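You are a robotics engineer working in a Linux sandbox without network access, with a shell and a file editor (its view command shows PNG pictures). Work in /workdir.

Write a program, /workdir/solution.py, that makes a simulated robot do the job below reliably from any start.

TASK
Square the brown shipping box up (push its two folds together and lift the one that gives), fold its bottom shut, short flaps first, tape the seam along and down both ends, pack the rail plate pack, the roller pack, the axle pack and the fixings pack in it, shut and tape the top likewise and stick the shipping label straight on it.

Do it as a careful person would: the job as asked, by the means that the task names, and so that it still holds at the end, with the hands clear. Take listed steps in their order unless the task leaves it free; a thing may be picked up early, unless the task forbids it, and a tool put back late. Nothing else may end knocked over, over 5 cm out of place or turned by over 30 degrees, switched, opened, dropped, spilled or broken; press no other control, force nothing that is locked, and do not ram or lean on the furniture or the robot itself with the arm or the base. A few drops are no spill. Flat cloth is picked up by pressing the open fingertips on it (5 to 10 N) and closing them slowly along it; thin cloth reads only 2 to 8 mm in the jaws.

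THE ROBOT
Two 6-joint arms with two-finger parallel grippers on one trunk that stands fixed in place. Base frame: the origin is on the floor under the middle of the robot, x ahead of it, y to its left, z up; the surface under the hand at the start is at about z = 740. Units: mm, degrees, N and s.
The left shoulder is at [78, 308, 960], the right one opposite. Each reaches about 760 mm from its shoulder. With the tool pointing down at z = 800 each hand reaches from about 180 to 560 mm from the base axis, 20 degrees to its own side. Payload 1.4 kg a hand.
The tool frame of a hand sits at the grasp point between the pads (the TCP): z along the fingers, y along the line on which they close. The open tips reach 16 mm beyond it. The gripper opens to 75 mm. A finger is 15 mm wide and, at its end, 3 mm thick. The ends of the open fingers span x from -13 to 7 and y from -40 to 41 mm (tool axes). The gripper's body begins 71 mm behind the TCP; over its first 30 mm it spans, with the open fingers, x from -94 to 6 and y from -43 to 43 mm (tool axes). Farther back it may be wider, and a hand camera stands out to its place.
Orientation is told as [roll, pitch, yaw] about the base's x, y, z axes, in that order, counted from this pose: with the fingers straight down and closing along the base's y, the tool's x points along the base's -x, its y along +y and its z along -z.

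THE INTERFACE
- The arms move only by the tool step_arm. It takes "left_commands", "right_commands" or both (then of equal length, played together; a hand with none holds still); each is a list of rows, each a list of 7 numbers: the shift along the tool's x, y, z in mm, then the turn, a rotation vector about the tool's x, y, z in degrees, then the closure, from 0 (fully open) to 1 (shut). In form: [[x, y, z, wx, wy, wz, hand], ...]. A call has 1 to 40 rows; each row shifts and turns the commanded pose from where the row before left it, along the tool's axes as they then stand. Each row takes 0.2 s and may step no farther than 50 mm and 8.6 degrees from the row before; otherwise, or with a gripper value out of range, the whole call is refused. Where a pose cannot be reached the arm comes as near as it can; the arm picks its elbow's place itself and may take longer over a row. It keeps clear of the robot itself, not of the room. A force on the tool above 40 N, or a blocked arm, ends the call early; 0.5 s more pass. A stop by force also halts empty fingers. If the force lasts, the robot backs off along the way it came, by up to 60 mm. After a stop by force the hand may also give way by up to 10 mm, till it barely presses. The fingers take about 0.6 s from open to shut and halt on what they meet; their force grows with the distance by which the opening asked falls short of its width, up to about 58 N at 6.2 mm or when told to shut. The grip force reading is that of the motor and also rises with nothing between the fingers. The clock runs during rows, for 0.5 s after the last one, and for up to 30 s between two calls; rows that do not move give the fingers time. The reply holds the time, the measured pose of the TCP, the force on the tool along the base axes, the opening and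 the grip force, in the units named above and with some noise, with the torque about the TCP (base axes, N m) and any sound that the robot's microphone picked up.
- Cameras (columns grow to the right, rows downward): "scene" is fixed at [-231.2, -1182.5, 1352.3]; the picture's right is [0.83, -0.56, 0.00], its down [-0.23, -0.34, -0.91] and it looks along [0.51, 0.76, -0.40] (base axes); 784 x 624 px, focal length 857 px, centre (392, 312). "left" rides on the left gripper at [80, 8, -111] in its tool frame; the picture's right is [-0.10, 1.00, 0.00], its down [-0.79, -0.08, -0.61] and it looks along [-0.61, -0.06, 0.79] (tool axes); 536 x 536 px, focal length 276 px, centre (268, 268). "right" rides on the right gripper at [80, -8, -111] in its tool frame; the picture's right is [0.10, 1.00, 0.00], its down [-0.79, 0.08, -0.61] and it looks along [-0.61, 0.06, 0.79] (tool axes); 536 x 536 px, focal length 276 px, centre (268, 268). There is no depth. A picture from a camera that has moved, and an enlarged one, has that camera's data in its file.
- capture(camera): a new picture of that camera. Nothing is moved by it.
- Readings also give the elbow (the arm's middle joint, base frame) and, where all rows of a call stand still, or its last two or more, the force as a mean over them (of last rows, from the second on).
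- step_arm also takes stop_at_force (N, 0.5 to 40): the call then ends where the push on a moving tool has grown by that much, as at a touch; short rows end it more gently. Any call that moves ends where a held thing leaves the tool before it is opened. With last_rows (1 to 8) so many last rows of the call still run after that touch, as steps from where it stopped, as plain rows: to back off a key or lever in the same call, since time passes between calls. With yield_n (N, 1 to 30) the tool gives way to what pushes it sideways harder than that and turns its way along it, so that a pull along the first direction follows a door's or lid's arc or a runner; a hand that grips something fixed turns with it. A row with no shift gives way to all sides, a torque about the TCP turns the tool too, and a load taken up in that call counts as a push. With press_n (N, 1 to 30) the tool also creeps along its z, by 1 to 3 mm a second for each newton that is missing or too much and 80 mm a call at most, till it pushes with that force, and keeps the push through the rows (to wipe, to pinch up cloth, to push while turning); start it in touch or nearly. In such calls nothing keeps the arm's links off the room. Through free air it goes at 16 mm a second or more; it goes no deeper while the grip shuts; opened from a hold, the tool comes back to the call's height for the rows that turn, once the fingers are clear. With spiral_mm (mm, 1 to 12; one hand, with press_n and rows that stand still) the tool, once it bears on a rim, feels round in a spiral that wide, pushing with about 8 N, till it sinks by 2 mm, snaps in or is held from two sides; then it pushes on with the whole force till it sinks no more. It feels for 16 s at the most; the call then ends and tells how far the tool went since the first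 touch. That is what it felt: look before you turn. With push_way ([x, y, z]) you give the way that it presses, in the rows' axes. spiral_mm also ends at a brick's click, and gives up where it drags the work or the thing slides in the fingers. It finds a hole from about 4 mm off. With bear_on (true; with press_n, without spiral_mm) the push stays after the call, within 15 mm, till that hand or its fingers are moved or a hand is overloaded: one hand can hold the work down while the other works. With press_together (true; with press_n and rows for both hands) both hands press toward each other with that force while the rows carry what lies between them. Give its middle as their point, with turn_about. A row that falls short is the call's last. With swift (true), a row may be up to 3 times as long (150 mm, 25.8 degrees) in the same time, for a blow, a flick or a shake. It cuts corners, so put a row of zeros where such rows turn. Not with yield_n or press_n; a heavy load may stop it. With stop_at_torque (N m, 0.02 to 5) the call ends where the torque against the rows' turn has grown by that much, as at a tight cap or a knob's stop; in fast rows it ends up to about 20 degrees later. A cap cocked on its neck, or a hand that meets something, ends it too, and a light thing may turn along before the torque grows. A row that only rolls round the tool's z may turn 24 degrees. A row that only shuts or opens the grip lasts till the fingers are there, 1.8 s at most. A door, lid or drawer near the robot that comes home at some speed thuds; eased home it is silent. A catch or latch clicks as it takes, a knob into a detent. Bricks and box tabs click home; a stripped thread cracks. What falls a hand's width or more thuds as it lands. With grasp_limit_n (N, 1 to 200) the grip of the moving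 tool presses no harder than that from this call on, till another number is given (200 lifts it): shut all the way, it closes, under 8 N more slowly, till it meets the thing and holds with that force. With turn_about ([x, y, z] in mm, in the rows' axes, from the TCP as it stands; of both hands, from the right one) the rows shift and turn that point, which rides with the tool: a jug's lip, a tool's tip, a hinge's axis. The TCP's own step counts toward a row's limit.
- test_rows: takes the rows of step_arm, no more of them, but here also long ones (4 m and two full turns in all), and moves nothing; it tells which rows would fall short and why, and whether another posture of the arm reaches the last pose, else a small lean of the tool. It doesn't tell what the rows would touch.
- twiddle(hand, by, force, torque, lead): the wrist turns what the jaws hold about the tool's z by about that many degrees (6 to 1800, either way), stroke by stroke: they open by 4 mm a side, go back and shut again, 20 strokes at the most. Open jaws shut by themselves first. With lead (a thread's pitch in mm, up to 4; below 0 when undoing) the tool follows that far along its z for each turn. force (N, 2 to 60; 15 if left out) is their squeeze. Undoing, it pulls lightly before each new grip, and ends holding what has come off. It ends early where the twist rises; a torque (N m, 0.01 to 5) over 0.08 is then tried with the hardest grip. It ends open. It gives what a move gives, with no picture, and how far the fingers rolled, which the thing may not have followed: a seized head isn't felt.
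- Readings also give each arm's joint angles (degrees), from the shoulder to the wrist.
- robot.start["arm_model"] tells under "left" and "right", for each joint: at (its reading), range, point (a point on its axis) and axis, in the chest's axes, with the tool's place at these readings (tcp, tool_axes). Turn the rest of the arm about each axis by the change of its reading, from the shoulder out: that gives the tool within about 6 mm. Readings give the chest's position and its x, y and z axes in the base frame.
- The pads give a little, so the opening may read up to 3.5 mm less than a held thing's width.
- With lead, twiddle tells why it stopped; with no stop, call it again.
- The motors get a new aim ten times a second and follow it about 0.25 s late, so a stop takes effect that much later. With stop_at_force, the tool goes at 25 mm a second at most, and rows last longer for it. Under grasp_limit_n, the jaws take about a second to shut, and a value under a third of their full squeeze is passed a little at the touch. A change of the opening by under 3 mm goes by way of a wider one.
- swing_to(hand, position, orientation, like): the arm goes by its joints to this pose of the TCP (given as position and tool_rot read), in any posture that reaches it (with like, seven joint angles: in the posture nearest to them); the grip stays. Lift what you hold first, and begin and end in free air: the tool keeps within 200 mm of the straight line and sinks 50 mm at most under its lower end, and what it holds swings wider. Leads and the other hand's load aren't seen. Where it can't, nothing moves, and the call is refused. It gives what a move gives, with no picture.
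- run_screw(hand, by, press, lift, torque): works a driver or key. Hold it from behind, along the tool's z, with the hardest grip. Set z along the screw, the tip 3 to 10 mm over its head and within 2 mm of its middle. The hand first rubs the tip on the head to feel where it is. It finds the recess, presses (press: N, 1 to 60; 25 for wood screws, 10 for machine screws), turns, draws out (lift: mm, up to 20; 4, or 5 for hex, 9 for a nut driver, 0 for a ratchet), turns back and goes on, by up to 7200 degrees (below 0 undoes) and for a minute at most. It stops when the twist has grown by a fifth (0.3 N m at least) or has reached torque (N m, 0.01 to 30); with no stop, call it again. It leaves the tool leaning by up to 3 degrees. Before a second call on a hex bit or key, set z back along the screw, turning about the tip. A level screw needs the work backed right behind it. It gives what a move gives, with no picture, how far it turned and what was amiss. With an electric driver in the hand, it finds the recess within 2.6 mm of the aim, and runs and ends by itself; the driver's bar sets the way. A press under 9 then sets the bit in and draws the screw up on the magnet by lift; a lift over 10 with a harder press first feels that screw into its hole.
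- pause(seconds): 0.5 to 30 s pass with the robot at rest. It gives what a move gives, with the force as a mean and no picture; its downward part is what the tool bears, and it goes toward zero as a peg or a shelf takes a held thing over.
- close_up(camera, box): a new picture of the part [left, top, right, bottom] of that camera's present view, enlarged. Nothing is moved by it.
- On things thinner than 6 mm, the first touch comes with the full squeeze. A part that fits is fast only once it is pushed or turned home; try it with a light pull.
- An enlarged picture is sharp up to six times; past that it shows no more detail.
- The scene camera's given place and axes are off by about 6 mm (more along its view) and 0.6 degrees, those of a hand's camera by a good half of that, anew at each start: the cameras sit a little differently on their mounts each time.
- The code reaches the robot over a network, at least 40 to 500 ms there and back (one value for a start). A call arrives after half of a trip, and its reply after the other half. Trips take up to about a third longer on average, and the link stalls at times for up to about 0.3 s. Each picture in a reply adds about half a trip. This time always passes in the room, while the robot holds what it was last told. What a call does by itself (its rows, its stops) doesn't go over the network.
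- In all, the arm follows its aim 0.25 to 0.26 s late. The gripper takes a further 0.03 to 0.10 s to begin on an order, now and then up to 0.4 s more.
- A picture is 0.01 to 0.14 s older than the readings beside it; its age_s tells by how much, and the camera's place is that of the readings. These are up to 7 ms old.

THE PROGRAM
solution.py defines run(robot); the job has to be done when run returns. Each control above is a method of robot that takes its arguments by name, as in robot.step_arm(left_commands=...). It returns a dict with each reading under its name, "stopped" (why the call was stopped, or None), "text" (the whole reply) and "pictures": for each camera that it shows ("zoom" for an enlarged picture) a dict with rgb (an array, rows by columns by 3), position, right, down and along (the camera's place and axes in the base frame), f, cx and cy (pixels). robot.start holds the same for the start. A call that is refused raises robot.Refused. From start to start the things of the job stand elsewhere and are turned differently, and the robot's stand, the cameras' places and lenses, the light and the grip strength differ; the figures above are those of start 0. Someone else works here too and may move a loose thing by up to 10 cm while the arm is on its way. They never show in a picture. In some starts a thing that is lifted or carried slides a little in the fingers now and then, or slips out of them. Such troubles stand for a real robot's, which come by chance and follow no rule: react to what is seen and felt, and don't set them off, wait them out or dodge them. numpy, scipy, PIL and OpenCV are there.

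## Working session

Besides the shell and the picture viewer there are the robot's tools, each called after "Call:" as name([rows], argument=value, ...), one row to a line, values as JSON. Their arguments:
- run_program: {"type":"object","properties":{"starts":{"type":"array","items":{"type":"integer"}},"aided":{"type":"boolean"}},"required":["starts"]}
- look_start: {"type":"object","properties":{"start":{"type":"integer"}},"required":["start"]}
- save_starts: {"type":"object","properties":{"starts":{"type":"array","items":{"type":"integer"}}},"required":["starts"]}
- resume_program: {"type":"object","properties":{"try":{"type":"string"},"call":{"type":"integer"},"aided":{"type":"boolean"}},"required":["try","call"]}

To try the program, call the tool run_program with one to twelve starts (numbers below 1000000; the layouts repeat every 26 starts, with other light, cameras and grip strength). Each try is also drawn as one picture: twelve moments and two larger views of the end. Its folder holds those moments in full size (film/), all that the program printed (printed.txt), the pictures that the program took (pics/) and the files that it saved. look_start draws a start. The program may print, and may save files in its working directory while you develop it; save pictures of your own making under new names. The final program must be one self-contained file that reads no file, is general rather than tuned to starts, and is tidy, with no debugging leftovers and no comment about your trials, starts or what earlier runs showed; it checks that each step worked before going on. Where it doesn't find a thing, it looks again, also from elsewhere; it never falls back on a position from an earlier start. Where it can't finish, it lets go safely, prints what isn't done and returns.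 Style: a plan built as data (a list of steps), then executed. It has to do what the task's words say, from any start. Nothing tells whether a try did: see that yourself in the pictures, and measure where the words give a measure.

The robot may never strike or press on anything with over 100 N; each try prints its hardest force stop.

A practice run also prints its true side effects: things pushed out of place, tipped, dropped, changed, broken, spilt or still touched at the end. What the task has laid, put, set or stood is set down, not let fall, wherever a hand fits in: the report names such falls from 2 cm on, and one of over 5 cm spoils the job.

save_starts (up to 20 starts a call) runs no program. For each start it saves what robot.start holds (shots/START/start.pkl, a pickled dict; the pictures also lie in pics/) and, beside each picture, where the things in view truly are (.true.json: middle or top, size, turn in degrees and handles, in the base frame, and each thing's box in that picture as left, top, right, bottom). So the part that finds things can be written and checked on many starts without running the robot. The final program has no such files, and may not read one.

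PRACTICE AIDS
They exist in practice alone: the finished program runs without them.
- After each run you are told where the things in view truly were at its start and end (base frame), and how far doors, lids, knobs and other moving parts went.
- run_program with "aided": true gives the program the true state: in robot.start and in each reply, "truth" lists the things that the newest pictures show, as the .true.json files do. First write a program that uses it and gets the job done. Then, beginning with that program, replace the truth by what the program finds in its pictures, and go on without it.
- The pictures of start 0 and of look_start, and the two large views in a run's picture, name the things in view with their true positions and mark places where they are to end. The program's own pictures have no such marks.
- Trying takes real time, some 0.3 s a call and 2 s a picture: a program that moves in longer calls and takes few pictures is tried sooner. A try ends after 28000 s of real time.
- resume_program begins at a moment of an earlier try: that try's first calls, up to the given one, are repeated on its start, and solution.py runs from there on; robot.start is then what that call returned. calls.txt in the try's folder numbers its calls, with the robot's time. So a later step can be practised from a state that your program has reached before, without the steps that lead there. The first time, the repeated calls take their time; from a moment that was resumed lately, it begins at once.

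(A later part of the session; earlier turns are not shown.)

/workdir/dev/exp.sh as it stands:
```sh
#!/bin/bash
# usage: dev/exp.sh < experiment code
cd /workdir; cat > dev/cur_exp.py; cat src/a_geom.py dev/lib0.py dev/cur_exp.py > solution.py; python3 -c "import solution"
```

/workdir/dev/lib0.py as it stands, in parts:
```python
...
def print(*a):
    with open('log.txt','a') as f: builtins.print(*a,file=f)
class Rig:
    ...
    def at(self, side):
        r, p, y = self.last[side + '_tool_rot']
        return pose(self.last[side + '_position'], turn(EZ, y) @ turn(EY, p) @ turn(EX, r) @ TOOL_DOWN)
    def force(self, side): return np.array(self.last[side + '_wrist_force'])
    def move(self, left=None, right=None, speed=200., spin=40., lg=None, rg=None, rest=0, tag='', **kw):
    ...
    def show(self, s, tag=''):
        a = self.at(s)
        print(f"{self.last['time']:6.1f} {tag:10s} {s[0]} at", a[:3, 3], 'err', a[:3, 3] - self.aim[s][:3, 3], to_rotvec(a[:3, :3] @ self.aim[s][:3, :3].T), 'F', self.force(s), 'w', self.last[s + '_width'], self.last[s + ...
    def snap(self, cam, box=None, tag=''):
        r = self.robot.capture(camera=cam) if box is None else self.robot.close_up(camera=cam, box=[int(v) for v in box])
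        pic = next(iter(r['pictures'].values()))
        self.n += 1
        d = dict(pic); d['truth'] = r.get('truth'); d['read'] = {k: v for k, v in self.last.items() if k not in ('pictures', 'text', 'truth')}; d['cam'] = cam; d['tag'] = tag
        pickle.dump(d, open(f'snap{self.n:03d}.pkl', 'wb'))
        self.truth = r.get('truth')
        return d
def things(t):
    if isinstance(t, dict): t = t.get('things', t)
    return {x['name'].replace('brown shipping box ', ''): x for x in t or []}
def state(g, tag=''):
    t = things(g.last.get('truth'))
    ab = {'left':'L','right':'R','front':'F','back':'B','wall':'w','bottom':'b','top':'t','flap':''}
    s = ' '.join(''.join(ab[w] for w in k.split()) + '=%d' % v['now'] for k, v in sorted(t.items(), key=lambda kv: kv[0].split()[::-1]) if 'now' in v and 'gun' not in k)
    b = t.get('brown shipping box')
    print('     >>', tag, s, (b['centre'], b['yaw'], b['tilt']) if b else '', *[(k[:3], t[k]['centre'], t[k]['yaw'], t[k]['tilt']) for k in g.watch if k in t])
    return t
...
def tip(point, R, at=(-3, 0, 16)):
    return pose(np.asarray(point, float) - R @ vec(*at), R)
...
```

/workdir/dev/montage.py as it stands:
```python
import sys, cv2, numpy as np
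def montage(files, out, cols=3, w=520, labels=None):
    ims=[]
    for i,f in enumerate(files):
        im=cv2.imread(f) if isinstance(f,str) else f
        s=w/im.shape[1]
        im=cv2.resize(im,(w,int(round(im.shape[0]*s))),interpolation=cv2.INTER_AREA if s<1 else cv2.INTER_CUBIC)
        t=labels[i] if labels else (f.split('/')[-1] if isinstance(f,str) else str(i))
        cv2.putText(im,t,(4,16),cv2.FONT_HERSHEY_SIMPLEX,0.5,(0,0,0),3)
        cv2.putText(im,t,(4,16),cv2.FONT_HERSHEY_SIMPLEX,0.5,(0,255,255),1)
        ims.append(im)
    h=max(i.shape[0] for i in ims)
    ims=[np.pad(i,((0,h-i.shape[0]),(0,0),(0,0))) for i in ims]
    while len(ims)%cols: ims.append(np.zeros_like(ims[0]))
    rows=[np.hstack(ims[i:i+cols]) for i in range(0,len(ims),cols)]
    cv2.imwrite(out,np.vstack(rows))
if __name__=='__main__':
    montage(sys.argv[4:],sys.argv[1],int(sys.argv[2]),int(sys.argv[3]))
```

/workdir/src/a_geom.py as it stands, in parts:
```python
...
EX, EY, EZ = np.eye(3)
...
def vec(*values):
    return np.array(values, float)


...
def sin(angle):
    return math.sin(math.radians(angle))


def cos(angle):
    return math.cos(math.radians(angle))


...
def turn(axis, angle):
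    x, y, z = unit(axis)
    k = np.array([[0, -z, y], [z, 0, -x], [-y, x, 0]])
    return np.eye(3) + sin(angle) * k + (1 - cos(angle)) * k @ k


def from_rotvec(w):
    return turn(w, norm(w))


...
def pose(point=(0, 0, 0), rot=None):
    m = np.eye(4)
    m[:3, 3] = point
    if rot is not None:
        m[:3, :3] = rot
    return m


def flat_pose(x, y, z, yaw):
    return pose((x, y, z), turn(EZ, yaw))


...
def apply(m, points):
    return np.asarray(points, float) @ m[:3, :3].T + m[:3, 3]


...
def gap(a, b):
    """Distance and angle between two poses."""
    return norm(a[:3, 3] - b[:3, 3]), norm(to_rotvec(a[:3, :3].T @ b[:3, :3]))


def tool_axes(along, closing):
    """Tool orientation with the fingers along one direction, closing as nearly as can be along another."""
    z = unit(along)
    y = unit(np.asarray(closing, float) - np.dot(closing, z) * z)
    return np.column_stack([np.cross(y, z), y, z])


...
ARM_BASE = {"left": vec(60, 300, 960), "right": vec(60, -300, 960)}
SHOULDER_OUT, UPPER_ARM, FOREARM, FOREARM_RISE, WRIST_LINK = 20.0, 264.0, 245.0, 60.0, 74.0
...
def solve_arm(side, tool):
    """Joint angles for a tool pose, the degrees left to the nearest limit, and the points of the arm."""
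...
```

View /workdir/tmp/m1.png

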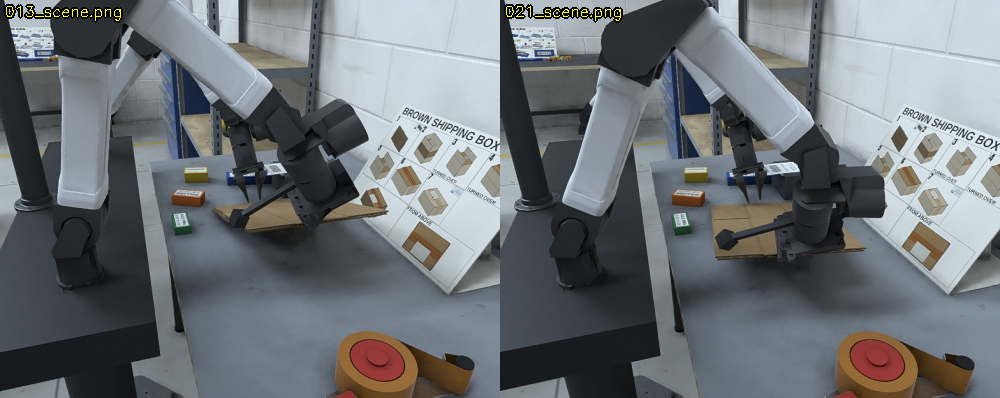

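```bash
cd /workdir && dev/exp.sh <<'EOF'
def run(robot):
    g=Rig(robot)
    F=flat_pose(447,-71,740,-100); Q=F[:3,:3]
    P=lambda u,v,z: apply(F,(u,v,z))
    def st():
        t=state(g); print('         ',[(k,t[k]['centre'][2]) for k in ('left wall','back wall','right wall') if k in t])
    for tl,tr,dl,dr in ((9,9,0,0),(25,25,2,8)):
        RL=Q@tool_axes((sin(tl),0.1,-cos(tl)),(-1,0,0))
        RR=Q@tool_axes((-sin(tr),0,-cos(tr)),(-1,0,0))
        g.move(left=tip(P(-145,-20,50),RL),right=tip(P(315,-20,50),RR),lg=1,rg=1,tag='above')
        g.move(left=tip(P(-145,-20,-8),RL),right=tip(P(315,-20,-8),RR),speed=60,tag='low')
        zl=apply(g.at('left'),(-3,0,16))[2]-740+dl; zr=apply(g.at('right'),(-3,0,16))[2]-740+dr
        print(zl,zr)
        for d in (-5,10,25,40,55,70,85):
            if not g.move(left=tip(P(-125+d,-20,zl),RL),right=tip(P(290-d,-20,zr),RR),speed=40,tag='push%d'%d): st(); break
            st()
            if things(g.last['truth'])['left wall']['now']>8: break
        g.snap('scene'); g.snap('left'); g.snap('right')
        g.move(left=tip(P(-145,-20,zl),RL),right=tip(P(315,-20,zr),RR),speed=40,tag='back'); st()
        g.move(left=tip(P(-145,-20,50),RL),right=tip(P(315,-20,50),RR),tag='above')
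        b=things(g.last['truth'])['brown shipping box']; F=flat_pose(*b['centre'][:2],740,b['yaw']); Q=F[:3,:3]
EOF
```

```text
(no output)
```

Call:
run_program(starts=[10], aided=true)

```text
start 10: the program ran to its end; ended at 30 s after 28 calls; force stops 0; side effects: none; picture: runs/008_start10/film.png
truly, at the start (base frame, mm): brown shipping box middle [447.0, -71.0, 742.0], turned -100.0 degrees; rail plate pack middle [502.0, 234.0, 754.0], turned -9.0 degrees; brown shipping box inside top [403.0, -63.0, 828.0], turned -100.0 degrees; roller pack middle [292.0, 145.0, 755.0], turned 153.0 degrees; axle pack middle [253.0, 15.0, 751.0], turned -91.0 degrees; fixings pack middle [340.0, 296.0, 757.0], turned -12.0 degrees; shipping label middle [570.0, 120.0, 815.0], turned -90.0 degrees; brown shipping box front bottom flap middle [355.0, -55.0, 742.0], turned to 0.0 degrees (shut 90.0, open 0.0); brown shipping box left bottom flap middle [365.0, -21.0, 749.0], turned to 0.0 degrees (shut 90.0, open 0.0); brown shipping box back bottom flap middle [327.0, -223.0, 752.0], turned to 0.0 degrees (shut 90.0, open 0.0); brown shipping box left wall middle [453.0, -36.0, 749.0], turned to 2.0 degrees (shut 90.0, open 0.0); brown shipping box back wall middle [419.0, -238.0, 752.0], turned to 178.0 degrees (shut 90.0, open 0.0); brown shipping box right bottom flap middle [324.0, -258.0, 745.0], turned to -0.0 degrees (shut 90.0, open 0.0); brown shipping box right wall middle [413.0, -273.0, 745.0], turned to 2.0 degrees (shut 90.0, open 0.0); brown shipping box left top flap middle [542.0, -51.0, 749.0], turned to 0.0 degrees (shut 90.0, open 0.0); brown shipping box front top flap middle [540.0, -86.0, 742.0], turned to 0.0 degrees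 (shut 90.0, open 0.0)
truly, at the end (base frame, mm): brown shipping box middle [455.0, -38.0, 742.0], turned -103.0 degrees; rail plate pack middle [502.0, 234.0, 754.0], turned -9.0 degrees; brown shipping box inside top [411.0, -28.0, 828.0], turned -103.0 degrees; roller pack middle [292.0, 145.0, 755.0], turned 153.0 degrees; axle pack middle [253.0, 15.0, 751.0], turned -91.0 degrees; fixings pack middle [340.0, 296.0, 757.0], turned -12.0 degrees; shipping label middle [570.0, 121.0, 815.0], turned -90.0 degrees; brown shipping box left wall middle [463.0, -4.0, 749.0], turned to 2.0 degrees (shut 90.0, open 0.0); brown shipping box right wall middle [408.0, -238.0, 745.0], turned to 2.0 degrees (shut 90.0, open 0.0); brown shipping box left bottom flap middle [375.0, 17.0, 749.0], turned to 0.0 degrees (shut 90.0, open 0.0); label feeder middle [596.0, 121.0, 777.0], turned -90.0 degrees; brown shipping box right bottom flap middle [320.0, -217.0, 745.0], turned to 0.1 degrees (shut 90.0, open 0.0); brown shipping box back wall middle [416.0, -203.0, 752.0], turned to 178.0 degrees (shut 90.0, open 0.0); brown shipping box front bottom flap middle [363.0, -16.0, 742.0], turned to 0.1 degrees (shut 90.0, open 0.0); brown shipping box right top flap middle [495.0, -258.0, 745.0], turned to 0.0 degrees (shut 90.0, open 0.0); brown shipping box left top flap middle [550.0, -24.0, 748.0], turned to 0.4 degrees (shut 90.0, open 0.0)
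truly, parts that move: brown shipping box front bottom flap turns from 90 (shut) to 0 (open) degrees: 0 at the start, 0 to 0.1 on the way, 0.1 at the end; brown shipping box left bottom flap turns from 90 (shut) to 0 (open) degrees: 0 at the start, 0 to 0 on the way, 0 at the end; brown shipping box back bottom flap turns from 90 (shut) to 0 (open) degrees: 0 at the start, 0 to 0 on the way, 0 at the end; brown shipping box left wall turns from 90 (shut) to 0 (open) degrees: 2 at the start, 2 to 2 on the way, 2 at the end; brown shipping box back wall turns from 90 (shut) to 0 (open) degrees: 178 at the start, 178 to 178 on the way, 178 at the end; brown shipping box right bottom flap turns from 90 (shut) to 0 (open) degrees: -0 at the start, -0 to 0.1 on the way, 0.1 at the end; brown shipping box right wall turns from 90 (shut) to 0 (open) degrees: 2 at the start, 2 to 2 on the way, 2 at the end; brown shipping box left top flap turns from 90 (shut) to 0 (open) degrees: 0 at the start, 0 to 0.4 on the way, 0.4 at the end
```

```bash
cd /workdir && d=$(ls -d runs/* | tail -1); cat $d/log.txt | sed 's/ w .*//; s/[A-Z][bt]=0 //g' | cut -c1-130; python3 dev/montage.py tmp/m1.png 3 400 $(ls $d/pics/*.png | tail -n +4)
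```

```text
   2.5 above      l at [449.6  78.8 806.1] err [1.2 0.3 0.7] [ 0.1 -0.1  0.3] F [-4.5  2.8  0.2]
   2.5 above      r at [ 366.9 -382.5  803.9] err [-2.3 -2.8 -1.9] [-0.3  0.1 -0.1] F [-2.9  1.1 -0.2]
   4.0 low        l at [449.6  78.  766.5] err [ 1.2 -0.5 19.1] [-0.  -0.4  0.3] F [-3.8  1.7  7.9]
   4.0 low        r at [ 369.9 -382.4  756.5] err [ 0.7 -2.7  8.7] [-0.5 -0.3 -0. ] F [-1.7 -1.3  7.1]
11.109098020388501 0.7012272088704776
   5.4 push-5     l at [448.2  64.3 771.3] err [2.4 0.6 4.8] [-0.1 -0.7  0. ] F [-1.6  1.2  0. ]
   5.4 push-5     r at [ 372.7 -365.6  757.2] err [ 0.  -5.6  0.7] [-1.1  0.2  0.2] F [ 1.9 -1.1  0.1]
     >>  Bw=178 Lw=2 Rw=2 ([447.0, -71.0, 742.0], -100.0, 0)
          [('left wall', 749.0), ('back wall', 752.0), ('right wall', 745.0)]
   6.4 push10     l at [443.6  50.6 767.9] err [0.4 1.6 1.4] [-0.1 -0.2 -0.1] F [-4.4  2.7  0.5]
   6.4 push10     r at [ 375.1 -350.4  757.3] err [-0.2 -5.2  0.8] [-1.   0.1  0.1] F [-1.7  0.3  1.5]
     >>  Bw=178 Lw=2 Rw=2 ([449.0, -66.0, 742.0], -100.0, 0)
          [('left wall', 749.0), ('back wall', 752.0), ('right wall', 745.0)]
   7.3 push25     l at [441.   34.1 768.9] err [ 0.4 -0.1  2.4] [-0.3 -0.2 -0.1] F [-1.1  1.   0.3]
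   7.3 push25     r at [ 377.6 -338.5  757.1] err [-0.3 -8.1  0.6] [-1.3  0.1 -0.1] F [ 2.7 -3.9  1.5]
     >>  Bw=178 Lw=2 Rw=2 ([452.0, -55.0, 742.0], -100.0, 0)
          [('left wall', 749.0), ('back wall', 752.0), ('right wall', 745.0)]
   8.3 push40     l at [437.6  19.7 768. ] err [-0.4  0.3  1.5] [-0.3 -0.2 -0.1] F [-0.7  0.9  0.7]
   8.3 push40     r at [ 378.2 -332.7  756.6] err [ -2.3 -17.    0.1] [-3.3  0.6  0.1] F [-0.9 -2.9 -0.3]
     >>  Bw=178 Lw=2 Rw=2 ([453.0, -50.0, 742.0], -100.0, 0)
          [('left wall', 749.0), ('back wall', 752.0), ('right wall', 745.0)]
   9.2 push55     l at [435.7   5.2 768.1] err [0.3 0.5 1.6] [-0.3 -0.2 -0. ] F [-0.3 -0.2  0.1]
   9.2 push55     r at [ 379.2 -324.   756.6] err [ -3.9 -23.1   0.1] [-4.3  1.  -0.4] F [-2.2 -6.6  2.1]
     >>  Bw=178 Lw=2 Rw=2 ([456.0, -43.0, 742.0], -100.0, 0)
          [('left wall', 749.0), ('back wall', 751.0), ('right wall', 744.0)]
  10.2 push70     l at [432.2  -9.8 768. ] err [-0.6  0.3  1.5] [-0.3 -0.2 -0.1] F [-1.5  1.5  1.2]
  10.2 push70     r at [ 378.8 -322.7  756.5] err [ -6.9 -36.6  -0. ] [-7.1  1.5 -0.4] F [-3.3 -8.8  3.4]
     >>  Bw=178 Lw=2 Rw=2 ([456.0, -42.0, 742.0], -100.0, 0)
          [('left wall', 749.0), ('back wall', 751.0), ('right wall', 744.0)]
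  11.2 push85     l at [429.8 -24.5 768.7] err [-0.4  0.4  2.2] [-0.3 -0.2 -0.1] F [-1.4  1.9 -0.1]
  11.2 push85     r at [ 368.4 -317.2  757. ] err [-19.9 -45.8   0.5] [-9.5  4.  -0.5] F [ -4.4 -10.9   3.2]
     >>  Bw=178 Lw=2 Rw=2 ([453.0, -40.0, 742.0], -102.0, 0)
          [('left wall', 749.0), ('back wall', 751.0), ('right wall', 744.0)]
  14.8 back       l at [445.1  72.8 766.4] err [-3.3 -5.7 -0.1] [-0.7  0.4 -0.5] F [ 1.3 -2.3  0.6]
  14.8 back       r at [ 369.4 -377.   757.4] err [0.2 2.7 0.9] [ 0.7 -0.1 -0.1] F [1.  0.8 0.8]
     >>  Lw=2 Rw=2 ([453.0, -39.0, 742.0], -102.0, 0)
          [('left wall', 749.0), ('right wall', 745.0)]
  16.0 above      l at [444.8  75.9 801.9] err [-3.6 -2.6 -3.5] [-0.2  0.6 -0.1] F [-4.   2.2 -1. ]
  16.0 above      r at [ 369.3 -377.   801.7] err [ 0.1  2.7 -4.1] [ 0.7  0.1 -0. ] F [-0.5  0.8  0.7]
  17.1 above      l at [460.1 114.3 803.8] err [-0.4 -0.2 -0.3] [ 0.  -0.2 -0.1] F [-2.   0.4  1.4]
  17.1 above      r at [ 364.7 -349.   806. ] err [ 1.1 -0.1  1.5] [-0.6 -0.3  0.1] F [0.5 0.6 0.1]
  18.7 low        l at [461.  111.8 780.3] err [ 0.5 -2.7 34.2] [-1.1 -0.2 -0.1] F [-6.7  4.3 12.4]
  18.7 low        r at [ 364.9 -350.   757.3] err [ 1.3 -1.1 10.8] [-0.1 -0.2  0.1] F [-2.8 -0.4  8.6]
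28.355382073340934 10.797856141942702
  20.3 push-5     l at [454.6  98.5 782.1] err [-2.8 -1.3 -0.4] [-0.4  0.4 -0.5] F [-4.2  1.7  0.2]
  20.3 push-5     r at [ 365.  -331.   762.4] err [-2.8 -1.6 -2.9] [-0.3  0.9  0.1] F [ 0.2 -0.7  0.1]
     >>  Bw=178 Lw=2 Rw=2 ([453.0, -39.0, 742.0], -102.0, 0)
          [('left wall', 749.0), ('back wall', 752.0), ('right wall', 745.0)]
  21.2 push10     l at [451.7  85.4 783.2] err [-2.6  0.2  0.7] [-0.2  0.5 -0.3] F [ 0.   0.3 -0.5]
  21.2 push10     r at [ 366.8 -322.1  761.5] err [-4.1 -7.4 -3.8] [-0.9  0.9 -0.1] F [ 0.  -2.8  0.3]
     >>  Bw=178 Lw=2 Rw=2 ([452.0, -39.0, 742.0], -103.0, 0)
          [('left wall', 749.0), ('back wall', 752.0), ('right wall', 745.0)]
  22.2 push25     l at [449.3  70.7 783.9] err [-1.9  0.2  1.4] [-0.3  0.1 -0.3] F [-3.   1.9  0.1]
  22.2 push25     r at [ 366.9 -320.2  760.8] err [ -7.1 -20.2  -4.5] [-3.7  1.7 -0.3] F [-1.9 -7.2  1.9]
     >>  Bw=178 Lw=2 Rw=2 ([452.0, -39.0, 742.0], -103.0, 0)
          [('left wall', 749.0), ('back wall', 751.0), ('right wall', 744.0)]
  23.1 push40     l at [446.3  57.5 784.8] err [-1.7  1.7  2.3] [-0.3  0.2 -0.3] F [-1.5  0.5  0.4]
  23.1 push40     r at [ 366.4 -318.1  759.1] err [-10.7 -32.7  -6.2] [-6.3  2.8 -0.5] F [ -3.3 -11.    4. ]
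     >>  Bw=178 Lw=2 Rw=2 ([453.0, -39.0, 743.0], -103.0, 1)
          [('left wall', 751.0), ('back wall', 751.0), ('right wall', 744.0)]
  24.1 push55     l at [443.2  42.  784.3] err [-1.7  0.8  1.8] [-0.3  0.2 -0.3] F [-1.2  1.  -0.1]
  24.1 push55     r at [ 366.  -315.7  758.2] err [-14.2 -45.   -7.1] [-9.8  3.5 -0.3] F [ -2.8 -13.5   5. ]
     >>  Bw=178 Lw=2 Rw=2 ([453.0, -38.0, 744.0], -103.0, 1)
          [('left wall', 751.0), ('back wall', 751.0), ('right wall', 743.0)]
  25.1 push70     l at [440.   26.9 784.3] err [-1.8  0.4  1.8] [-0.3  0.1 -0.3] F [-1.1  1.1  0.8]
  25.1 push70     r at [ 365.7 -313.6  758. ] err [-17.7 -57.6  -7.3] [-12.5   4.4  -0.6] F [ -5.4 -15.9   4.9]
     >>  Bw=178 Lw=2 Rw=2 ([453.0, -38.0, 744.0], -103.0, 1)
          [('left wall', 752.0), ('back wall', 750.0), ('right wall', 743.0)]
  26.0 push85     l at [437.9  11.3 784.1] err [-0.8 -0.5  1.6] [-0.3 -0.  -0.3] F [-2.5  1.2  0.4]
  26.0 push85     r at [ 365.4 -311.6  757.1] err [-21.1 -70.2  -8.2] [-15.6   5.   -0.7] F [ -4.9 -19.2   7.8]
     >>  Bw=178 Lw=2 Rw=2 ([453.0, -37.0, 745.0], -103.0, 1)
          [('left wall', 752.0), ('back wall', 750.0), ('right wall', 743.0)]
  29.7 back       l at [458.8 110.9 780.5] err [-1.7 -3.6 -2. ] [-0.2  0.3 -0.4] F [-0.1 -1.3 -0.6]
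  29.7 back       r at [ 363.7 -350.8  763.4] err [ 0.1 -1.9 -1.9] [-1.2  0.3  0.2] F [-1.2  1.1 -0.4]
     >>  Bw=178 Lw=2 Rw=2 ([455.0, -38.0, 742.0], -103.0, 0)
          [('left wall', 749.0), ('back wall', 752.0), ('right wall', 745.0)]
  30.4 above      l at [456.  111.9 800.1] err [-4.5 -2.6 -4. ] [-0.1  0.5 -0.3] F [ 1.7 -0.3 -0.9]
  30.4 above      r at [ 362.  -351.4  801.6] err [-1.6 -2.5 -2.9] [-0.9  0.7  0.2] F [0.  1.  0.1]
```

View /workdir/tmp/m1.png

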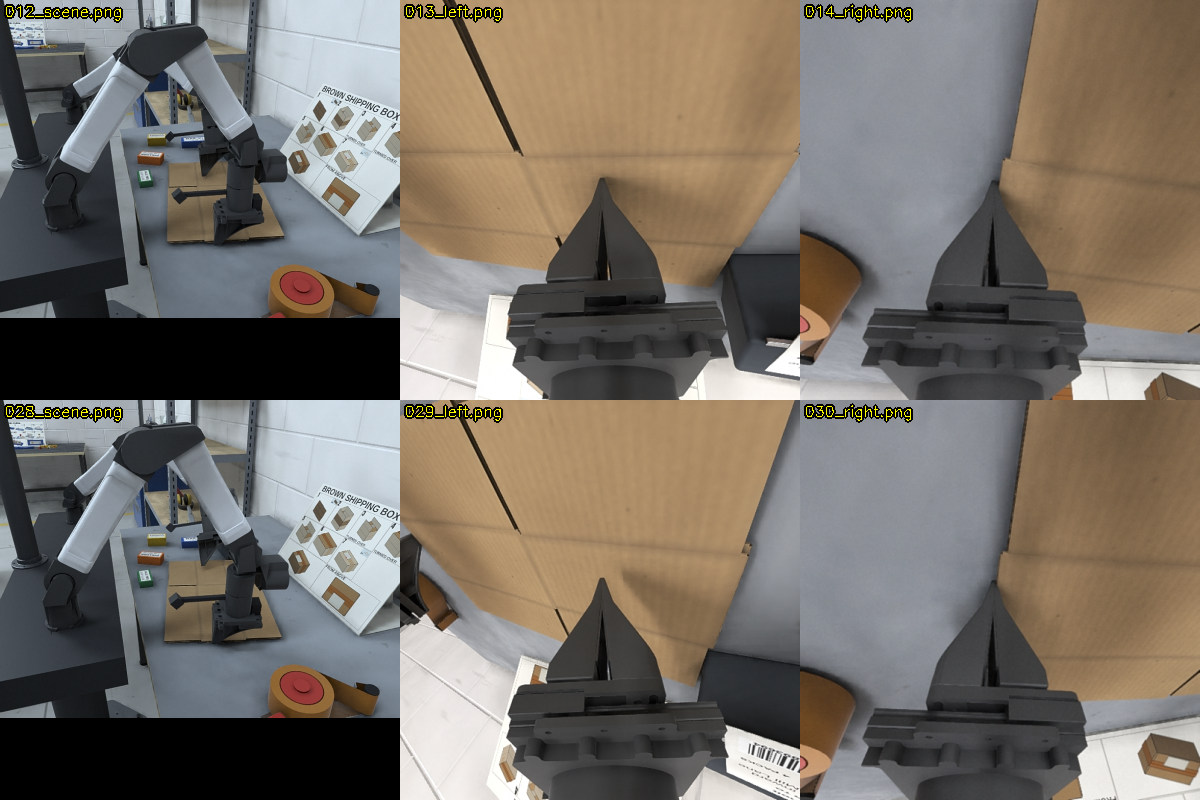

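```bash
cd /workdir && cat >> src/a_geom.py <<'EOF'
ARM_CHAIN = [(vec(0, 0, 0), EZ), (vec(SHOULDER_OUT, 0, 0), EY), (vec(0, 0, UPPER_ARM), EY),
             (vec(FOREARM, 0, FOREARM_RISE), EY), (vec(WRIST_LINK, 0, 0), EZ), (vec(0, 0, 0), EX)]
TOOL_ON_WRIST = pose((166.3, 0, -44.0), np.array([[0, 0, 1.0], [0, 1, 0], [-1, 0, 0]]))
JOINT_ZERO = vec(0, 0, 90, 0, 0, 0)


def arm_frames(side, joints):
    """Tool pose, and a point and the direction of each joint's axis."""
    m, points, axes = pose(ARM_BASE[side]), [], []
    for (offset, axis), angle in zip(ARM_CHAIN, joints - JOINT_ZERO):
        m = m @ pose(offset, turn(axis, angle))
        points.append(m[:3, 3])
        axes.append(m[:3, :3] @ axis)
    return m @ TOOL_ON_WRIST, np.array(points), np.array(axes)


def joint_torques(side, joints, point, force):
    """Torque (N m) about each joint of a force that acts at a point of the tool."""
    tool, points, axes = arm_frames(side, joints)
    return np.sum(np.cross(apply(tool, point) - points, force) * axes, axis=1) / 1000


EOF
python3 - <<'EOF'
import sys; sys.path.insert(0,'/workdir/dev')
from vis import *
def chk(side,R,at,err,rot,F):
    aim=pose(vec(*at)-err,R); a=pose(at,from_rotvec(vec(*rot))@R)
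    qa=solve_arm(side,aim)[0]; q=solve_arm(side,a)[0]
    assert gap(arm_frames(side,q)[0],a)[0]<0.01
    tau=joint_torques(side,q,(-3,0,16),vec(*F))
    print(q-qa,tau,tau/np.radians(q-qa))
Q=turn(EZ,-102)
chk('right',Q@tool_axes((-sin(25),0,-cos(25)),(-1,0,0)),[365.4,-311.6,757.1],[-21.1,-70.2,-8.2],[-15.6,5,-.7],[-4.9,-19.2,7.8])
chk('right',Q@tool_axes((-sin(25),0,-cos(25)),(-1,0,0)),[366,-315.7,758.2],[-14.2,-45,-7.1],[-9.8,3.5,-.3],[-2.8,-13.5,5])
chk('left',Q@tool_axes((sin(25),0.1,-cos(25)),(-1,0,0)),[461,111.8,780.3],[.5,-2.7,34.2],[-1.1,-.2,-.1],[-6.7,4.3,12.4])
Q=turn(EZ,-86)
chk('left',Q@tool_axes((sin(35),0,-cos(35)),(0,1,0)),[342.3,13.3,761.3],[10.5,-16,24.9],[-3.7,-1.7,-.4],[-2.6,4.1,15.1])
Q=turn(EZ,-100)
chk('right',Q@tool_axes((-sin(50),0.2,-cos(50)),(-1,0,0)),[444.5,-295.1,892.1],[40.9,-99,-9.9],[-20.9,-7.6,-12],[-2.3,-26.5,9.4])
EOF
cat >> dev/lib0.py <<'EOF'
KP=vec(80,80,80,10,10,10)
def push(side,T,F,at=(-3,0,16)):
    q=solve_arm(side,T)[0]
    return arm_frames(side,q+np.degrees(joint_torques(side,q,at,np.asarray(F,float))/KP))[0]
def jl(g,s):
    q=solve_arm(s,g.at(s))[0]; tool,pts,ax=arm_frames(s,q)
    tau=joint_torques(s,q,(0,0,0),g.force(s))+ax@g.last[s+'_wrist_torque']
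    print('       dq',q-solve_arm(s,g.aim[s])[0],'tau',tau)
EOF
dev/exp.sh <<'EOF'
def run(robot):
    g=Rig(robot)
    F=flat_pose(428,-150,740,-75); Q=F[:3,:3]
    P=lambda u,v,z: apply(F,(u,v,z))
    def st():
        t=state(g); return t['left wall']['now'] if 'left wall' in t else 180-t['back wall']['now']
    for tl,tr,dl,dr in ((25,25,0,6),(9,9,0,0)):
        RL=Q@tool_axes((sin(tl),0.1,-cos(tl)),(0,1,0) if tl>20 else (-1,0,0))
        RR=Q@tool_axes((-sin(tr),0.1,-cos(tr)),(-1,0,0))
        g.move(left=tip(P(-150,0,70),RL),right=tip(P(312,0,70),RR),lg=1,rg=1,tag='above')
        g.move(left=tip(P(-150,0,-12),RL),right=tip(P(312,0,-12),RR),speed=60,tag='low')
        zl=apply(g.at('left'),(-3,0,16))[2]-740+dl; zr=apply(g.at('right'),(-3,0,16))[2]-740+dr
        print(zl,zr)
        g.move(left=tip(P(-150,0,zl),RL),right=tip(P(312,0,zr+1),RR),speed=60,tag='low')
        ok=True
        for f,dz in ((0,0),(5,0),(10,0),(10,15),(17,15),(24,15),(31,15),(36,15)):
            ok=g.move(left=push('left',tip(P(-128,0,zl),RL),Q@(f,0,0)),right=push('right',tip(P(292,0,zr+dz),RR),Q@(-f,0,0)),speed=40,tag='push%d'%f)
            if f in (10,31): jl(g,'left'); jl(g,'right')
            if f==5: g.snap('left'); g.snap('right')
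            if st()>8 or not ok: break
        g.snap('scene')
        if st()>8: break
        g.move(left=tip(P(-145,0,zl),RL),right=tip(P(312,0,zr),RR),speed=60,tag='back'); st()
        g.move(left=tip(P(-145,0,70),RL),right=tip(P(312,0,70),RR),tag='above')
        b=things(g.last['truth'])['brown shipping box']; F=flat_pose(*b['centre'][:2],740,b['yaw']); Q=F[:3,:3]
EOF
```

```text
[ -4.59  -0.57  -0.38   5.79 -15.89  -4.51] [-5.97 -1.74 -0.05  0.92 -3.29 -0.75] [ 74.57 175.53   7.03   9.12  11.86   9.6 ]
[ -3.12  -0.04  -0.58   3.51 -10.22  -3.07] [-4.21 -1.4  -0.58  0.27 -2.19 -0.49] [  77.32 2027.13   57.44    4.35   12.28    9.23]
[ 0.03 -4.06 -0.7   4.27 -1.01 -0.02] [ 0.42 -3.76  0.05  1.9  -0.7  -0.13] [959.07  52.97  -4.1   25.55  39.38 368.98]
[-0.1  -2.94 -1.28  0.32 -1.78 -0.64] [ 0.38 -4.9  -1.75 -0.36 -0.62 -0.08] [-228.48   95.29   78.1   -64.4    19.92    7.19]
[ -7.19  -1.91  -2.13  -2.71 -19.8   -5.79] [-10.46  -3.66  -3.83  -1.4   -3.72  -0.83] [ 83.4  109.68 103.14  29.64  10.77   8.21]
```

Call:
run_program(starts=[2], aided=true)

```text
start 2: the program ran to its end; ended at 53 s after 32 calls; force stops 0; side effects: none; picture: runs/009_start2/film.png
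truly, at the start (base frame, mm): brown shipping box middle [428.0, -150.0, 742.0], turned -75.0 degrees; rail plate pack middle [421.0, 72.0, 754.0], turned 174.0 degrees; brown shipping box inside top [385.0, -162.0, 828.0], turned -75.0 degrees; roller pack middle [397.0, 161.0, 755.0], turned 19.0 degrees; axle pack middle [502.0, 164.0, 751.0], turned 88.0 degrees; fixings pack middle [419.0, 299.0, 757.0], turned 63.0 degrees; shipping label middle [655.0, 160.0, 815.0], turned -70.0 degrees; brown shipping box left bottom flap middle [332.0, -140.0, 749.0], turned to 0.0 degrees (shut 90.0, open 0.0); brown shipping box front bottom flap middle [338.0, -175.0, 742.0], turned to 0.0 degrees (shut 90.0, open 0.0); brown shipping box left wall middle [419.0, -116.0, 749.0], turned to 2.0 degrees (shut 90.0, open 0.0); brown shipping box left top flap middle [506.0, -93.0, 749.0], turned to 0.0 degrees (shut 90.0, open 0.0); brown shipping box front top flap middle [519.0, -126.0, 742.0], turned to 0.0 degrees (shut 90.0, open 0.0); brown shipping box back bottom flap middle [382.0, -339.0, 752.0], turned to 0.0 degrees (shut 90.0, open 0.0); brown shipping box back wall middle [473.0, -314.0, 752.0], turned to 178.0 degrees (shut 90.0, open 0.0); brown shipping box right bottom flap middle [395.0, -372.0, 745.0], turned to -0.0 degrees (shut 90.0, open 0.0); brown shipping box right wall middle [482.0, -348.0, 745.0], turned to 2.0 degrees (shut 90.0, open 0.0)
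truly, at the end (base frame, mm): brown shipping box middle [432.0, -160.0, 742.0], turned -75.0 degrees; rail plate pack middle [421.0, 75.0, 754.0], turned 172.0 degrees; brown shipping box inside top [389.0, -171.0, 828.0], turned -75.0 degrees; roller pack middle [397.0, 161.0, 755.0], turned 19.0 degrees; axle pack middle [502.0, 164.0, 751.0], turned 88.0 degrees; fixings pack middle [419.0, 299.0, 757.0], turned 63.0 degrees; shipping label middle [655.0, 160.0, 815.0], turned -70.0 degrees; red tape gun middle [512.0, -561.0, 769.0], turned -10.0 degrees; brown shipping box right wall middle [484.0, -358.0, 745.0], turned to 2.0 degrees (shut 90.0, open 0.0); brown shipping box right bottom flap middle [397.0, -381.0, 745.0], turned to 0.0 degrees (shut 90.0, open 0.0); brown shipping box back wall middle [475.0, -324.0, 752.0], turned to 178.0 degrees (shut 90.0, open 0.0); brown shipping box right top flap middle [571.0, -335.0, 745.0], turned to -0.0 degrees (shut 90.0, open 0.0); brown shipping box left wall middle [423.0, -126.0, 749.0], turned to 2.0 degrees (shut 90.0, open 0.0); brown shipping box back bottom flap middle [384.0, -348.0, 752.0], turned to 0.0 degrees (shut 90.0, open 0.0); brown shipping box left bottom flap middle [336.0, -149.0, 749.0], turned to 0.0 degrees (shut 90.0, open 0.0); brown shipping box back top flap middle [566.0, -300.0, 752.0], turned to 0.0 degrees (shut 90.0, open 0.0)
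truly, parts that move: brown shipping box left bottom flap turns from 90 (shut) to 0 (open) degrees: 0 at the start, 0 to 0 on the way, 0 at the end; brown shipping box front bottom flap turns from 90 (shut) to 0 (open) degrees: 0 at the start, 0 to 0 on the way, 0 at the end; brown shipping box left wall turns from 90 (shut) to 0 (open) degrees: 2 at the start, 2 to 2 on the way, 2 at the end; brown shipping box left top flap turns from 90 (shut) to 0 (open) degrees: 0 at the start, 0 to 0 on the way, 0 at the end; brown shipping box front top flap turns from 90 (shut) to 0 (open) degrees: 0 at the start, 0 to 0 on the way, 0 at the end; brown shipping box back bottom flap turns from 90 (shut) to 0 (open) degrees: 0 at the start, 0 to 0 on the way, 0 at the end; brown shipping box back wall turns from 90 (shut) to 0 (open) degrees: 178 at the start, 178 to 178 on the way, 178 at the end; brown shipping box right bottom flap turns from 90 (shut) to 0 (open) degrees: -0 at the start, -0 to -0 on the way, 0 at the end
```

```bash
cd /workdir && cat > dev/show.sh <<'EOF'
#!/bin/bash
# usage: dev/show.sh COLS W  : log of the last run + montage of its pictures in tmp/m1.png
cd /workdir; d=$(ls -d runs/* | tail -1); echo $d; grep -A12 Traceback $d/printed.txt; cat $d/log.txt | sed 's/[A-Z][bt]=0 //g; s/\.0\b//g; s/  */ /g; s/\[ /[/g' | cut -c1-${3:-150}
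python3 - $d ${1:-3} ${2:-400} <<'PY'
import sys,glob,pickle; sys.path.insert(0,'/workdir/dev')
from montage import montage
ps=[pickle.load(open(f,'rb')) for f in sorted(glob.glob(sys.argv[1]+'/snap*.pkl'))]
if ps: montage([p['rgb'][...,::-1].copy() for p in ps],'/workdir/tmp/m1.png',int(sys.argv[2]),int(sys.argv[3]),['%d %s'%(i+1,p['tag']) for i,p in enumerate(ps)])
PY
EOF
chmod +x dev/show.sh; dev/show.sh
```

```text
runs/009_start2
 !! unreachable above right 10 11 -11.9947197476842 [-24.1 79.9 14.4 97.4 22.9 -42.9]
 TEXT ['right hand out of reach, approached as far as the arm can: row 11 (row 11: joint 4 at its end (1 is at the shoulder); short by 40 mm and 3 deg
 2.8 above l at [387.5 4.3 825.8] err [2.3 0.7 2.6] [0. -0.2 0.5] F [-1. 0.1 0.7] w 0 42.2
 2.8 above r at [483. -427.3 833.4] err [-23.1 31.8 9.3] [-2.1 2. -1.5] F [4.5 -2. 0.7] w 0 41.6
 !! unreachable low right 0 7 -11.066352669975458 [-24.1 81.1 14.4 96.2 22.9 -42.9]
 4.8 low l at [387.9 2.8 761. ] err [2.7 -0.8 19.8] [-0. -0.3 0.5] F [-3.8 2.5 12. ] w 0 42.1
 4.8 low r at [489. -431.1 766.7] err [-17.1 28. 24.6] [-3. -0.3 -1.5] F [3.7 -1. 2.8] w 0 41.9
7.862870294173263 18.24163624113453
 !! unreachable low right 2 3 -8.878126114026088 [-24.1 85.3 14.5 92. 22.9 -42.9]
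 5.9 low l at [387.2 2.3 762.8] err [2. -1.3 1.8] [-0. -0.3 0.4] F [1.3 -1.2 1.2] w 0 42
 5.9 low r at [484.9 -428. 783.4] err [-21.2 31.1 10.1] [-2.6 0.7 -1.4] F [0.3 -0.4 -1.1] w 0 42.1
 !! unreachable push0 right 0 3 -5.895815455205366 [-23.6 85.3 14.5 91.8 23. -42.3]
 7.1 push0 l at [388.2 -5.7 761.7] err [-2.7 11.9 0.7] [2.2 0.8 0.8] F [-3.8 3.4 1.7] w 0 42.1
 7.1 push0 r at [471.3 -407.7 779.6] err [-25.5 30.3 7.6] [-2.3 1.2 -1.3] F [3.5 -1.8 -0.9] w 0 42.4
 >> Bw=178 Lw=2 Rw=2 ([429, -150, 742], -75, 0)
 !! unreachable push5 right 5 6 -7.5405503268449365 [-21. 85.7 15. 95.5 27.1 -40. ]
 8.8 push5 l at [404. -50. 779.2] err [-1.5 2.6 -1.9] [0.6 0.1 0.2] F [-3.1 2.9 0.2] w 0 42.2
 8.8 push5 r at [469.4 -380.3 790. ] err [-16.9 29.3 12.8] [-3.2 -0.3 -1.5] F [1.5 -1.1 -0.6] w 0 42.4
 >> Bw=178 Lw=2 Rw=2 ([429, -150, 742], -75, 0)
 !! unreachable push10 right 5 6 -11.745270113997577 [-19.6 86.2 15.4 99.7 31. -39. ]
 10.8 push10 l at [417.2 -83.8 802.3] err [-0.2 2.6 -3.7] [0.7 0.6 0.2] F [1.1 -0.6 -0.8] w 0 42.3
 10.8 push10 r at [459.4 -353. 795.9] err [-16.7 29.5 11.1] [-2.8 -0.3 -1.4] F [-2.4 0.2 0. ] w 0 42
 dq [0.1 0.4 -0.3 0.8 0.1 -0. ] tau [0.2 0.2 -0.1 -0.1 0.1 -0. ]
 dq [3.1 -21.7 39.7 -22.2 -0.9 6. ] tau [-0. 0.4 0.6 0.5 -0.1 0. ]
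 >> Bw=178 Lw=2 Rw=2 ([429, -150, 742], -75, 0)
 !! unreachable push10 right 1 2 -13.388855371582224 [-19.6 84.4 15.4 101.4 31. -39. ]
 11.7 push10 l at [417.1 -83.8 802.3] err [-0.3 2.6 -3.7] [0.7 0.6 0.1] F [0.2 1. -1. ] w 0 42.4
 11.7 push10 r at [456. -351.6 806.1] err [-19.4 30.8 6.1] [-2.6 0.6 -1.4] F [1.2 -0.2 0.2] w 0 42.3
 dq [0.2 0.4 -0.3 0.8 0.1 0.1] tau [0.5 0.6 0.5 0.3 0.1 -0. ]
 dq [3.2 -20.8 39.4 -21.9 -0.9 6.1] tau [-0. -0.3 -0.4 -0.3 0. -0. ]
 >> Bw=178 Lw=2 Rw=2 ([429, -150, 742], -75, 0)
 !! unreachable push17 right 6 8 -19.330417445138295 [-17.9 85.7 14.5 107.3 35.8 -37.6]
 13.9 push17 l at [427.6 -127.1 842.2] err [-1.3 3.3 -5.6] [0.9 0.6 0.3] F [-0.3 0.9 -0.8] w 0 42
 13.9 push17 r at [448. -317.6 824.4] err [-14.7 29.6 9.9] [-2.8 -0.5 -1.5] F [-3.7 1.1 1.5] w 0 42.2
 >> Bw=178 Lw=2 Rw=2 ([429, -150, 742], -75, 0)
 !! unreachable push24 right 6 8 -25.543607577142822 [-16. 86.6 14.5 113.5 41.2 -36.1]
 TEXT ['right hand out of reach, approached as far as the arm can: row 7 (row 7: joint 4 at its end (1 is at the shoulder); short by 4 mm and 1 degree
 15.9 push24 l at [432.6 -162. 882.9] err [-1. 7.3 -13.7] [2.1 1.5 1. ] F [2. -2.7 -0.7] w 0 42.2
 15.9 push24 r at [438.1 -289.9 833.5] err [-14.1 25.1 1.2] [-4.4 -2. -1.3] F [0.3 -1. 0.2] w 0 42.1
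 >> Bw=178 Lw=2 Rw=2 ([429, -150, 742], -75, 0)
 !! unreachable push31 right 6 8 -31.180977981593585 [-14. 86.9 15.6 119.2 46.7 -34.6]
 TEXT ['right hand out of reach, approached as far as the arm can: row 3 (row 3: joint 4 at its end (1 is at the shoulder); short by 4 mm and 1 degree
 17 push31 l at [432.7 -174.2 900.2] err [1.5 27.5 -50.2] [7.9 5.7 3.7] F [0.3 -1.8 -0.1] w 0 42.3
 17 push31 r at [434.3 -281.8 836.1] err [-10.4 3.9 -16.2] [-8.7 -7.1 0.4] F [-1.1 0.1 -0.5] w 0 42.1
 dq [1.1 1.1 1.8 6.8 2.9 0. ] tau [-0.5 -0. -0.4 -0.2 -0. -0. ]
 dq [1.5 -22.5 40. -31.4 -5. 6.9] tau [0.1 0.3 0.3 0.1 -0.2 -0.1]
 >> Bw=178 Lw=2 Rw=2 ([429, -150, 742], -75, 0)
 !! unreachable push36 right 5 6 -35.253398264765224 [-12.4 86.6 17.9 123.3 51.3 -33.4]
 TEXT ['right hand out of reach, approached as far as the arm can: row 4 (row 4: joint 4 at its end (1 is at the shoulder); short by 4 mm and 1 degree
 18.4 push36 l at [431.5 -190.3 928.6] err [6.5 30. -62.2] [9.9 7. 5.1] F [1. -0.7 -1.5] w 0 42.5
 18.4 push36 r at [431. -268.9 841.1] err [-10.5 -2.5 -26.3] [-10.9 -10. 1.1] F [1.2 -0.9 -0.5] w 0 41.9
 >> Bw=178 Lw=2 Rw=2 ([429, -150, 742], -75, 0)
 >> Bw=178 Lw=2 Rw=2 ([429, -150, 742], -75, 0)
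 !! unreachable back right 0 27 -35.7963477086237 [-12.9 87.9 14.5 123.8 50. -33.4]
 24.4 back l at [357. 40.2 759.8] err [-29.5 41.4 -1.2] [6.4 4.8 3.9] F [-1.1 -1.1 3.7] w 0 42.6
 24.4 back r at [510. -470.2 796.5] err [3.9 -11.1 24.2] [-10.2 -9.8 1.1] F [0.7 0. -0.4] w 0 42.5
 >> Bw=178 Lw=2 Rw=2 ([429, -150, 742], -75, 0)
 !! unreachable above right 1 2 -11.9947197476842 [-24.1 79.9 14.4 97.4 22.9 -42.9]
 25.5 above l at [356.2 43.9 806.9] err [-30.3 45.1 -16.3] [8.9 6.9 4.2] F [0.3 0. -1. ] w 0 42
 25.5 above r at [501. -462.3 843.7] err [-5.1 -3.2 19.6] [-10.2 -9.8 1.2] F [-4.9 1.7 -0.6] w 0 42.3
 !! unreachable above right 0 12 -10.314258482853916 [-23.8 79.6 14.4 96.6 22. -42.2]
 28.6 above l at [356.8 40.8 814.3] err [-28.3 44.7 -11.1] [9. 6. 4.1] F [0.7 -2.1 -1.1] w 0 42.4
 28.6 above r at [501.3 -460.2 846.2] err [-4.7 -5.2 20.8] [-10.2 -9.6 1.1] F [-1.6 0.2 -0.4] w 0 42.5
 30.5 low l at [359.4 37.5 757.8] err [-25.7 41.4 14.4] [5.7 4.2 4.4] F [0.4 -0.6 12.3] w 0 42.4
 30.5 low r at [514.5 -473.3 771.4] err [8.5 -18.3 28. ] [-10.5 -9.8 0.9] F [-1.2 -0.4 -0.2] w 0 42
2.017854453074392 16.433415056688318
 31.7 low l at [358.8 38.3 759.2] err [-26.3 42.2 1.8] [5.8 4.4 4.4] F [1.3 -1.6 4.8] w 0 41.7
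 31.7 low r at [512.3 -469.8 795.9] err [6.3 -14.8 23. ] [-10.6 -10.1 1. ] F [3.1 -2. -1. ] w 0 42
 32.9 push0 l at [358.1 33.9 758. ] err [-32.7 59. 0.6] [8.7 6.2 4.5] F [-2.6 4.3 7.2] w 0 42.9
 32.9 push0 r at [505. -451.3 789.4] err [4.2 -15.7 17.5] [-10.2 -9.6 1.1] F [1.7 -0.4 -0.6] w 0 42.4
 >> Bw=178 Lw=2 Rw=2 ([429, -150, 742], -75, 0)
 34.6 push5 l at [359.3 31.1 758.7] err [-46.9 90.2 -14.8] [16. 10. 4.5] F [-3.1 6.3 7.9] w 0 42.3
 34.6 push5 r at [494.8 -423.8 786.2] err [7.9 -18.4 14.9] [-11.2 -10.8 1. ] F [-0.8 -0.3 0.9] w 0 42.3
 >> Bw=178 Lw=2 Rw=2 ([429, -150, 742], -75, 0)
 36.5 push10 l at [394.4 -34.5 766.3] err [-24.9 57.6 -28. ] [9.6 6.2 4.6] F [-2.4 1.4 1. ] w 0 42.3
 36.5 push10 r at [478.2 -394.6 780. ] err [5.7 -18.2 6.2] [-11. -10.2 0.9] F [-1.3 -0.1 1. ] w 0 42.3
 dq [1.9 -1.8 7. 5.7 4. -1.4] tau [-0.4 0.1 0.8 0.6 -0.1 0.1]
 dq [0.9 -12.7 19.5 -19.6 -8. 0.6] tau [-0.1 -0.2 0.2 0.3 -0.1 -0. ]
 >> Bw=178 Lw=2 Rw=2 ([429, -150, 742], -75, 0)
 37.5 push10 l at [394.4 -34.6 766.5] err [-24.9 57.5 -27.8] [9.5 6.2 4.6] F [-1.2 0.2 0.7] w 0 42.2
 37.5 push10 r at [475.4 -392.1 789.9] err [2.1 -15.5 0.7] [-10.8 -10.1 0.9] F [2.1 -0.6 0.2] w 0 42.2
 dq [1.9 -1.9 7.1 5.6 3.9 -1.4] tau [-0.4 -0.1 0.2 0.3 -0.1 0. ]
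 dq [1.1 -13. 21.3 -20.9 -7.9 0.7] tau [-0. -0.4 -0.8 -0.5 -0. -0.1]
 >> Bw=178 Lw=2 Rw=2 ([429, -150, 742], -75, 0)
 39.7 push17 l at [415.1 -82. 790.4] err [-17.7 53.8 -40.4] [9.3 6.1 4.8] F [2. -0.5 1.3] w 0 42.1
 39.7 push17 r at [458. -353.2 793.3] err [4.2 -15. -4.3] [-11. -10.8 1. ] F [0.3 0.1 1.1] w 0 42.4
 >> Bw=178 Lw=2 Rw=2 ([432, -160, 742], -75, 0)
 41.9 push24 l at [430. -127.8 826.8] err [-9.9 47.4 -47.6] [9.4 6.2 5. ] F [2.4 -1.6 0.6] w 0 42.6
 41.9 push24 r at [434.7 -316.3 794.1] err [-0.8 -13.7 -16.7] [-10.8 -10.2 1. ] F [-4.3 0. 0.8] w 0 41.5
 >> Bw=178 Lw=2 Rw=2 ([432, -160, 742], -75, 0)
 !! unreachable push31 right 7 8 -0.2067108580217507 [-9.2 63.9 58.9 88.2 38. -26.2]
 44.1 push31 l at [437.5 -168. 866.7] err [-2.4 40.8 -56.8] [9.5 6.3 4.9] F [0.4 -0.1 0.6] w 0 41.8
 44.1 push31 r at [416.5 -281.6 802.1] err [-2.9 -11.6 -25.9] [-10.6 -10.3 1.1] F [0.5 -0.2 0.5] w 0 42.3
 dq [1.6 0.1 5. 6. 4. -0.1] tau [0.1 -0.3 -0.3 -0.1 0. -0. ]
 dq [1.1 -11.4 19. -21.9 -8.1 4.3] tau [-0.1 -0.3 -0.3 -0.1 -0. -0. ]
 >> Bw=178 Lw=2 Rw=2 ([432, -160, 742], -75, 0)
 !! unreachable push36 right 5 6 -4.217046678177482 [-7.8 64.3 59.5 92.2 42.4 -25.1]
 45.9 push36 l at [438.6 -193.9 900.8] err [3. 34.9 -60. ] [9.5 6.4 4.8] F [2.5 -1.6 0.8] w 0 42.4
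 45.9 push36 r at [405.6 -257.7 810.6] err [-4.2 -9.2 -31.5] [-11. -10.7 1.1] F [1.2 -1.3 -0.1] w 0 41.6
 >> Bw=178 Lw=2 Rw=2 ([432, -160, 742], -75, 0)
 >> Bw=178 Lw=2 Rw=2 ([432, -160, 742], -75, 0)
 !! unreachable back right 0 26 -3.792131070183501 [-8.4 64.5 58.4 91.8 40.9 -25.1]
 51.7 back l at [359.1 28.5 759.1] err [-27.3 37.2 1.7] [5.1 4.3 4. ] F [-0.9 -1.6 4.7] w 0 42.4
 51.7 back r at [510.9 -466.7 796.2] err [4.9 -11.7 24.3] [-10. -9.7 1. ] F [-3.7 1.7 -0.4] w 0 41.8
 >> Bw=178 Lw=2 Rw=2 ([432, -160, 742], -75, 0)
 52.7 above l at [355.9 37.5 810.2] err [-30.5 46.2 -15.2] [8.8 6.9 4.2] F [1.7 -0.7 -1.1] w 0 42
 52.7 above r at [500.9 -460.3 844.9] err [-5.1 -5.3 19.5] [-10. -9.9 1.2] F [4.3 -0.8 -0.2] w 0 42.5
```

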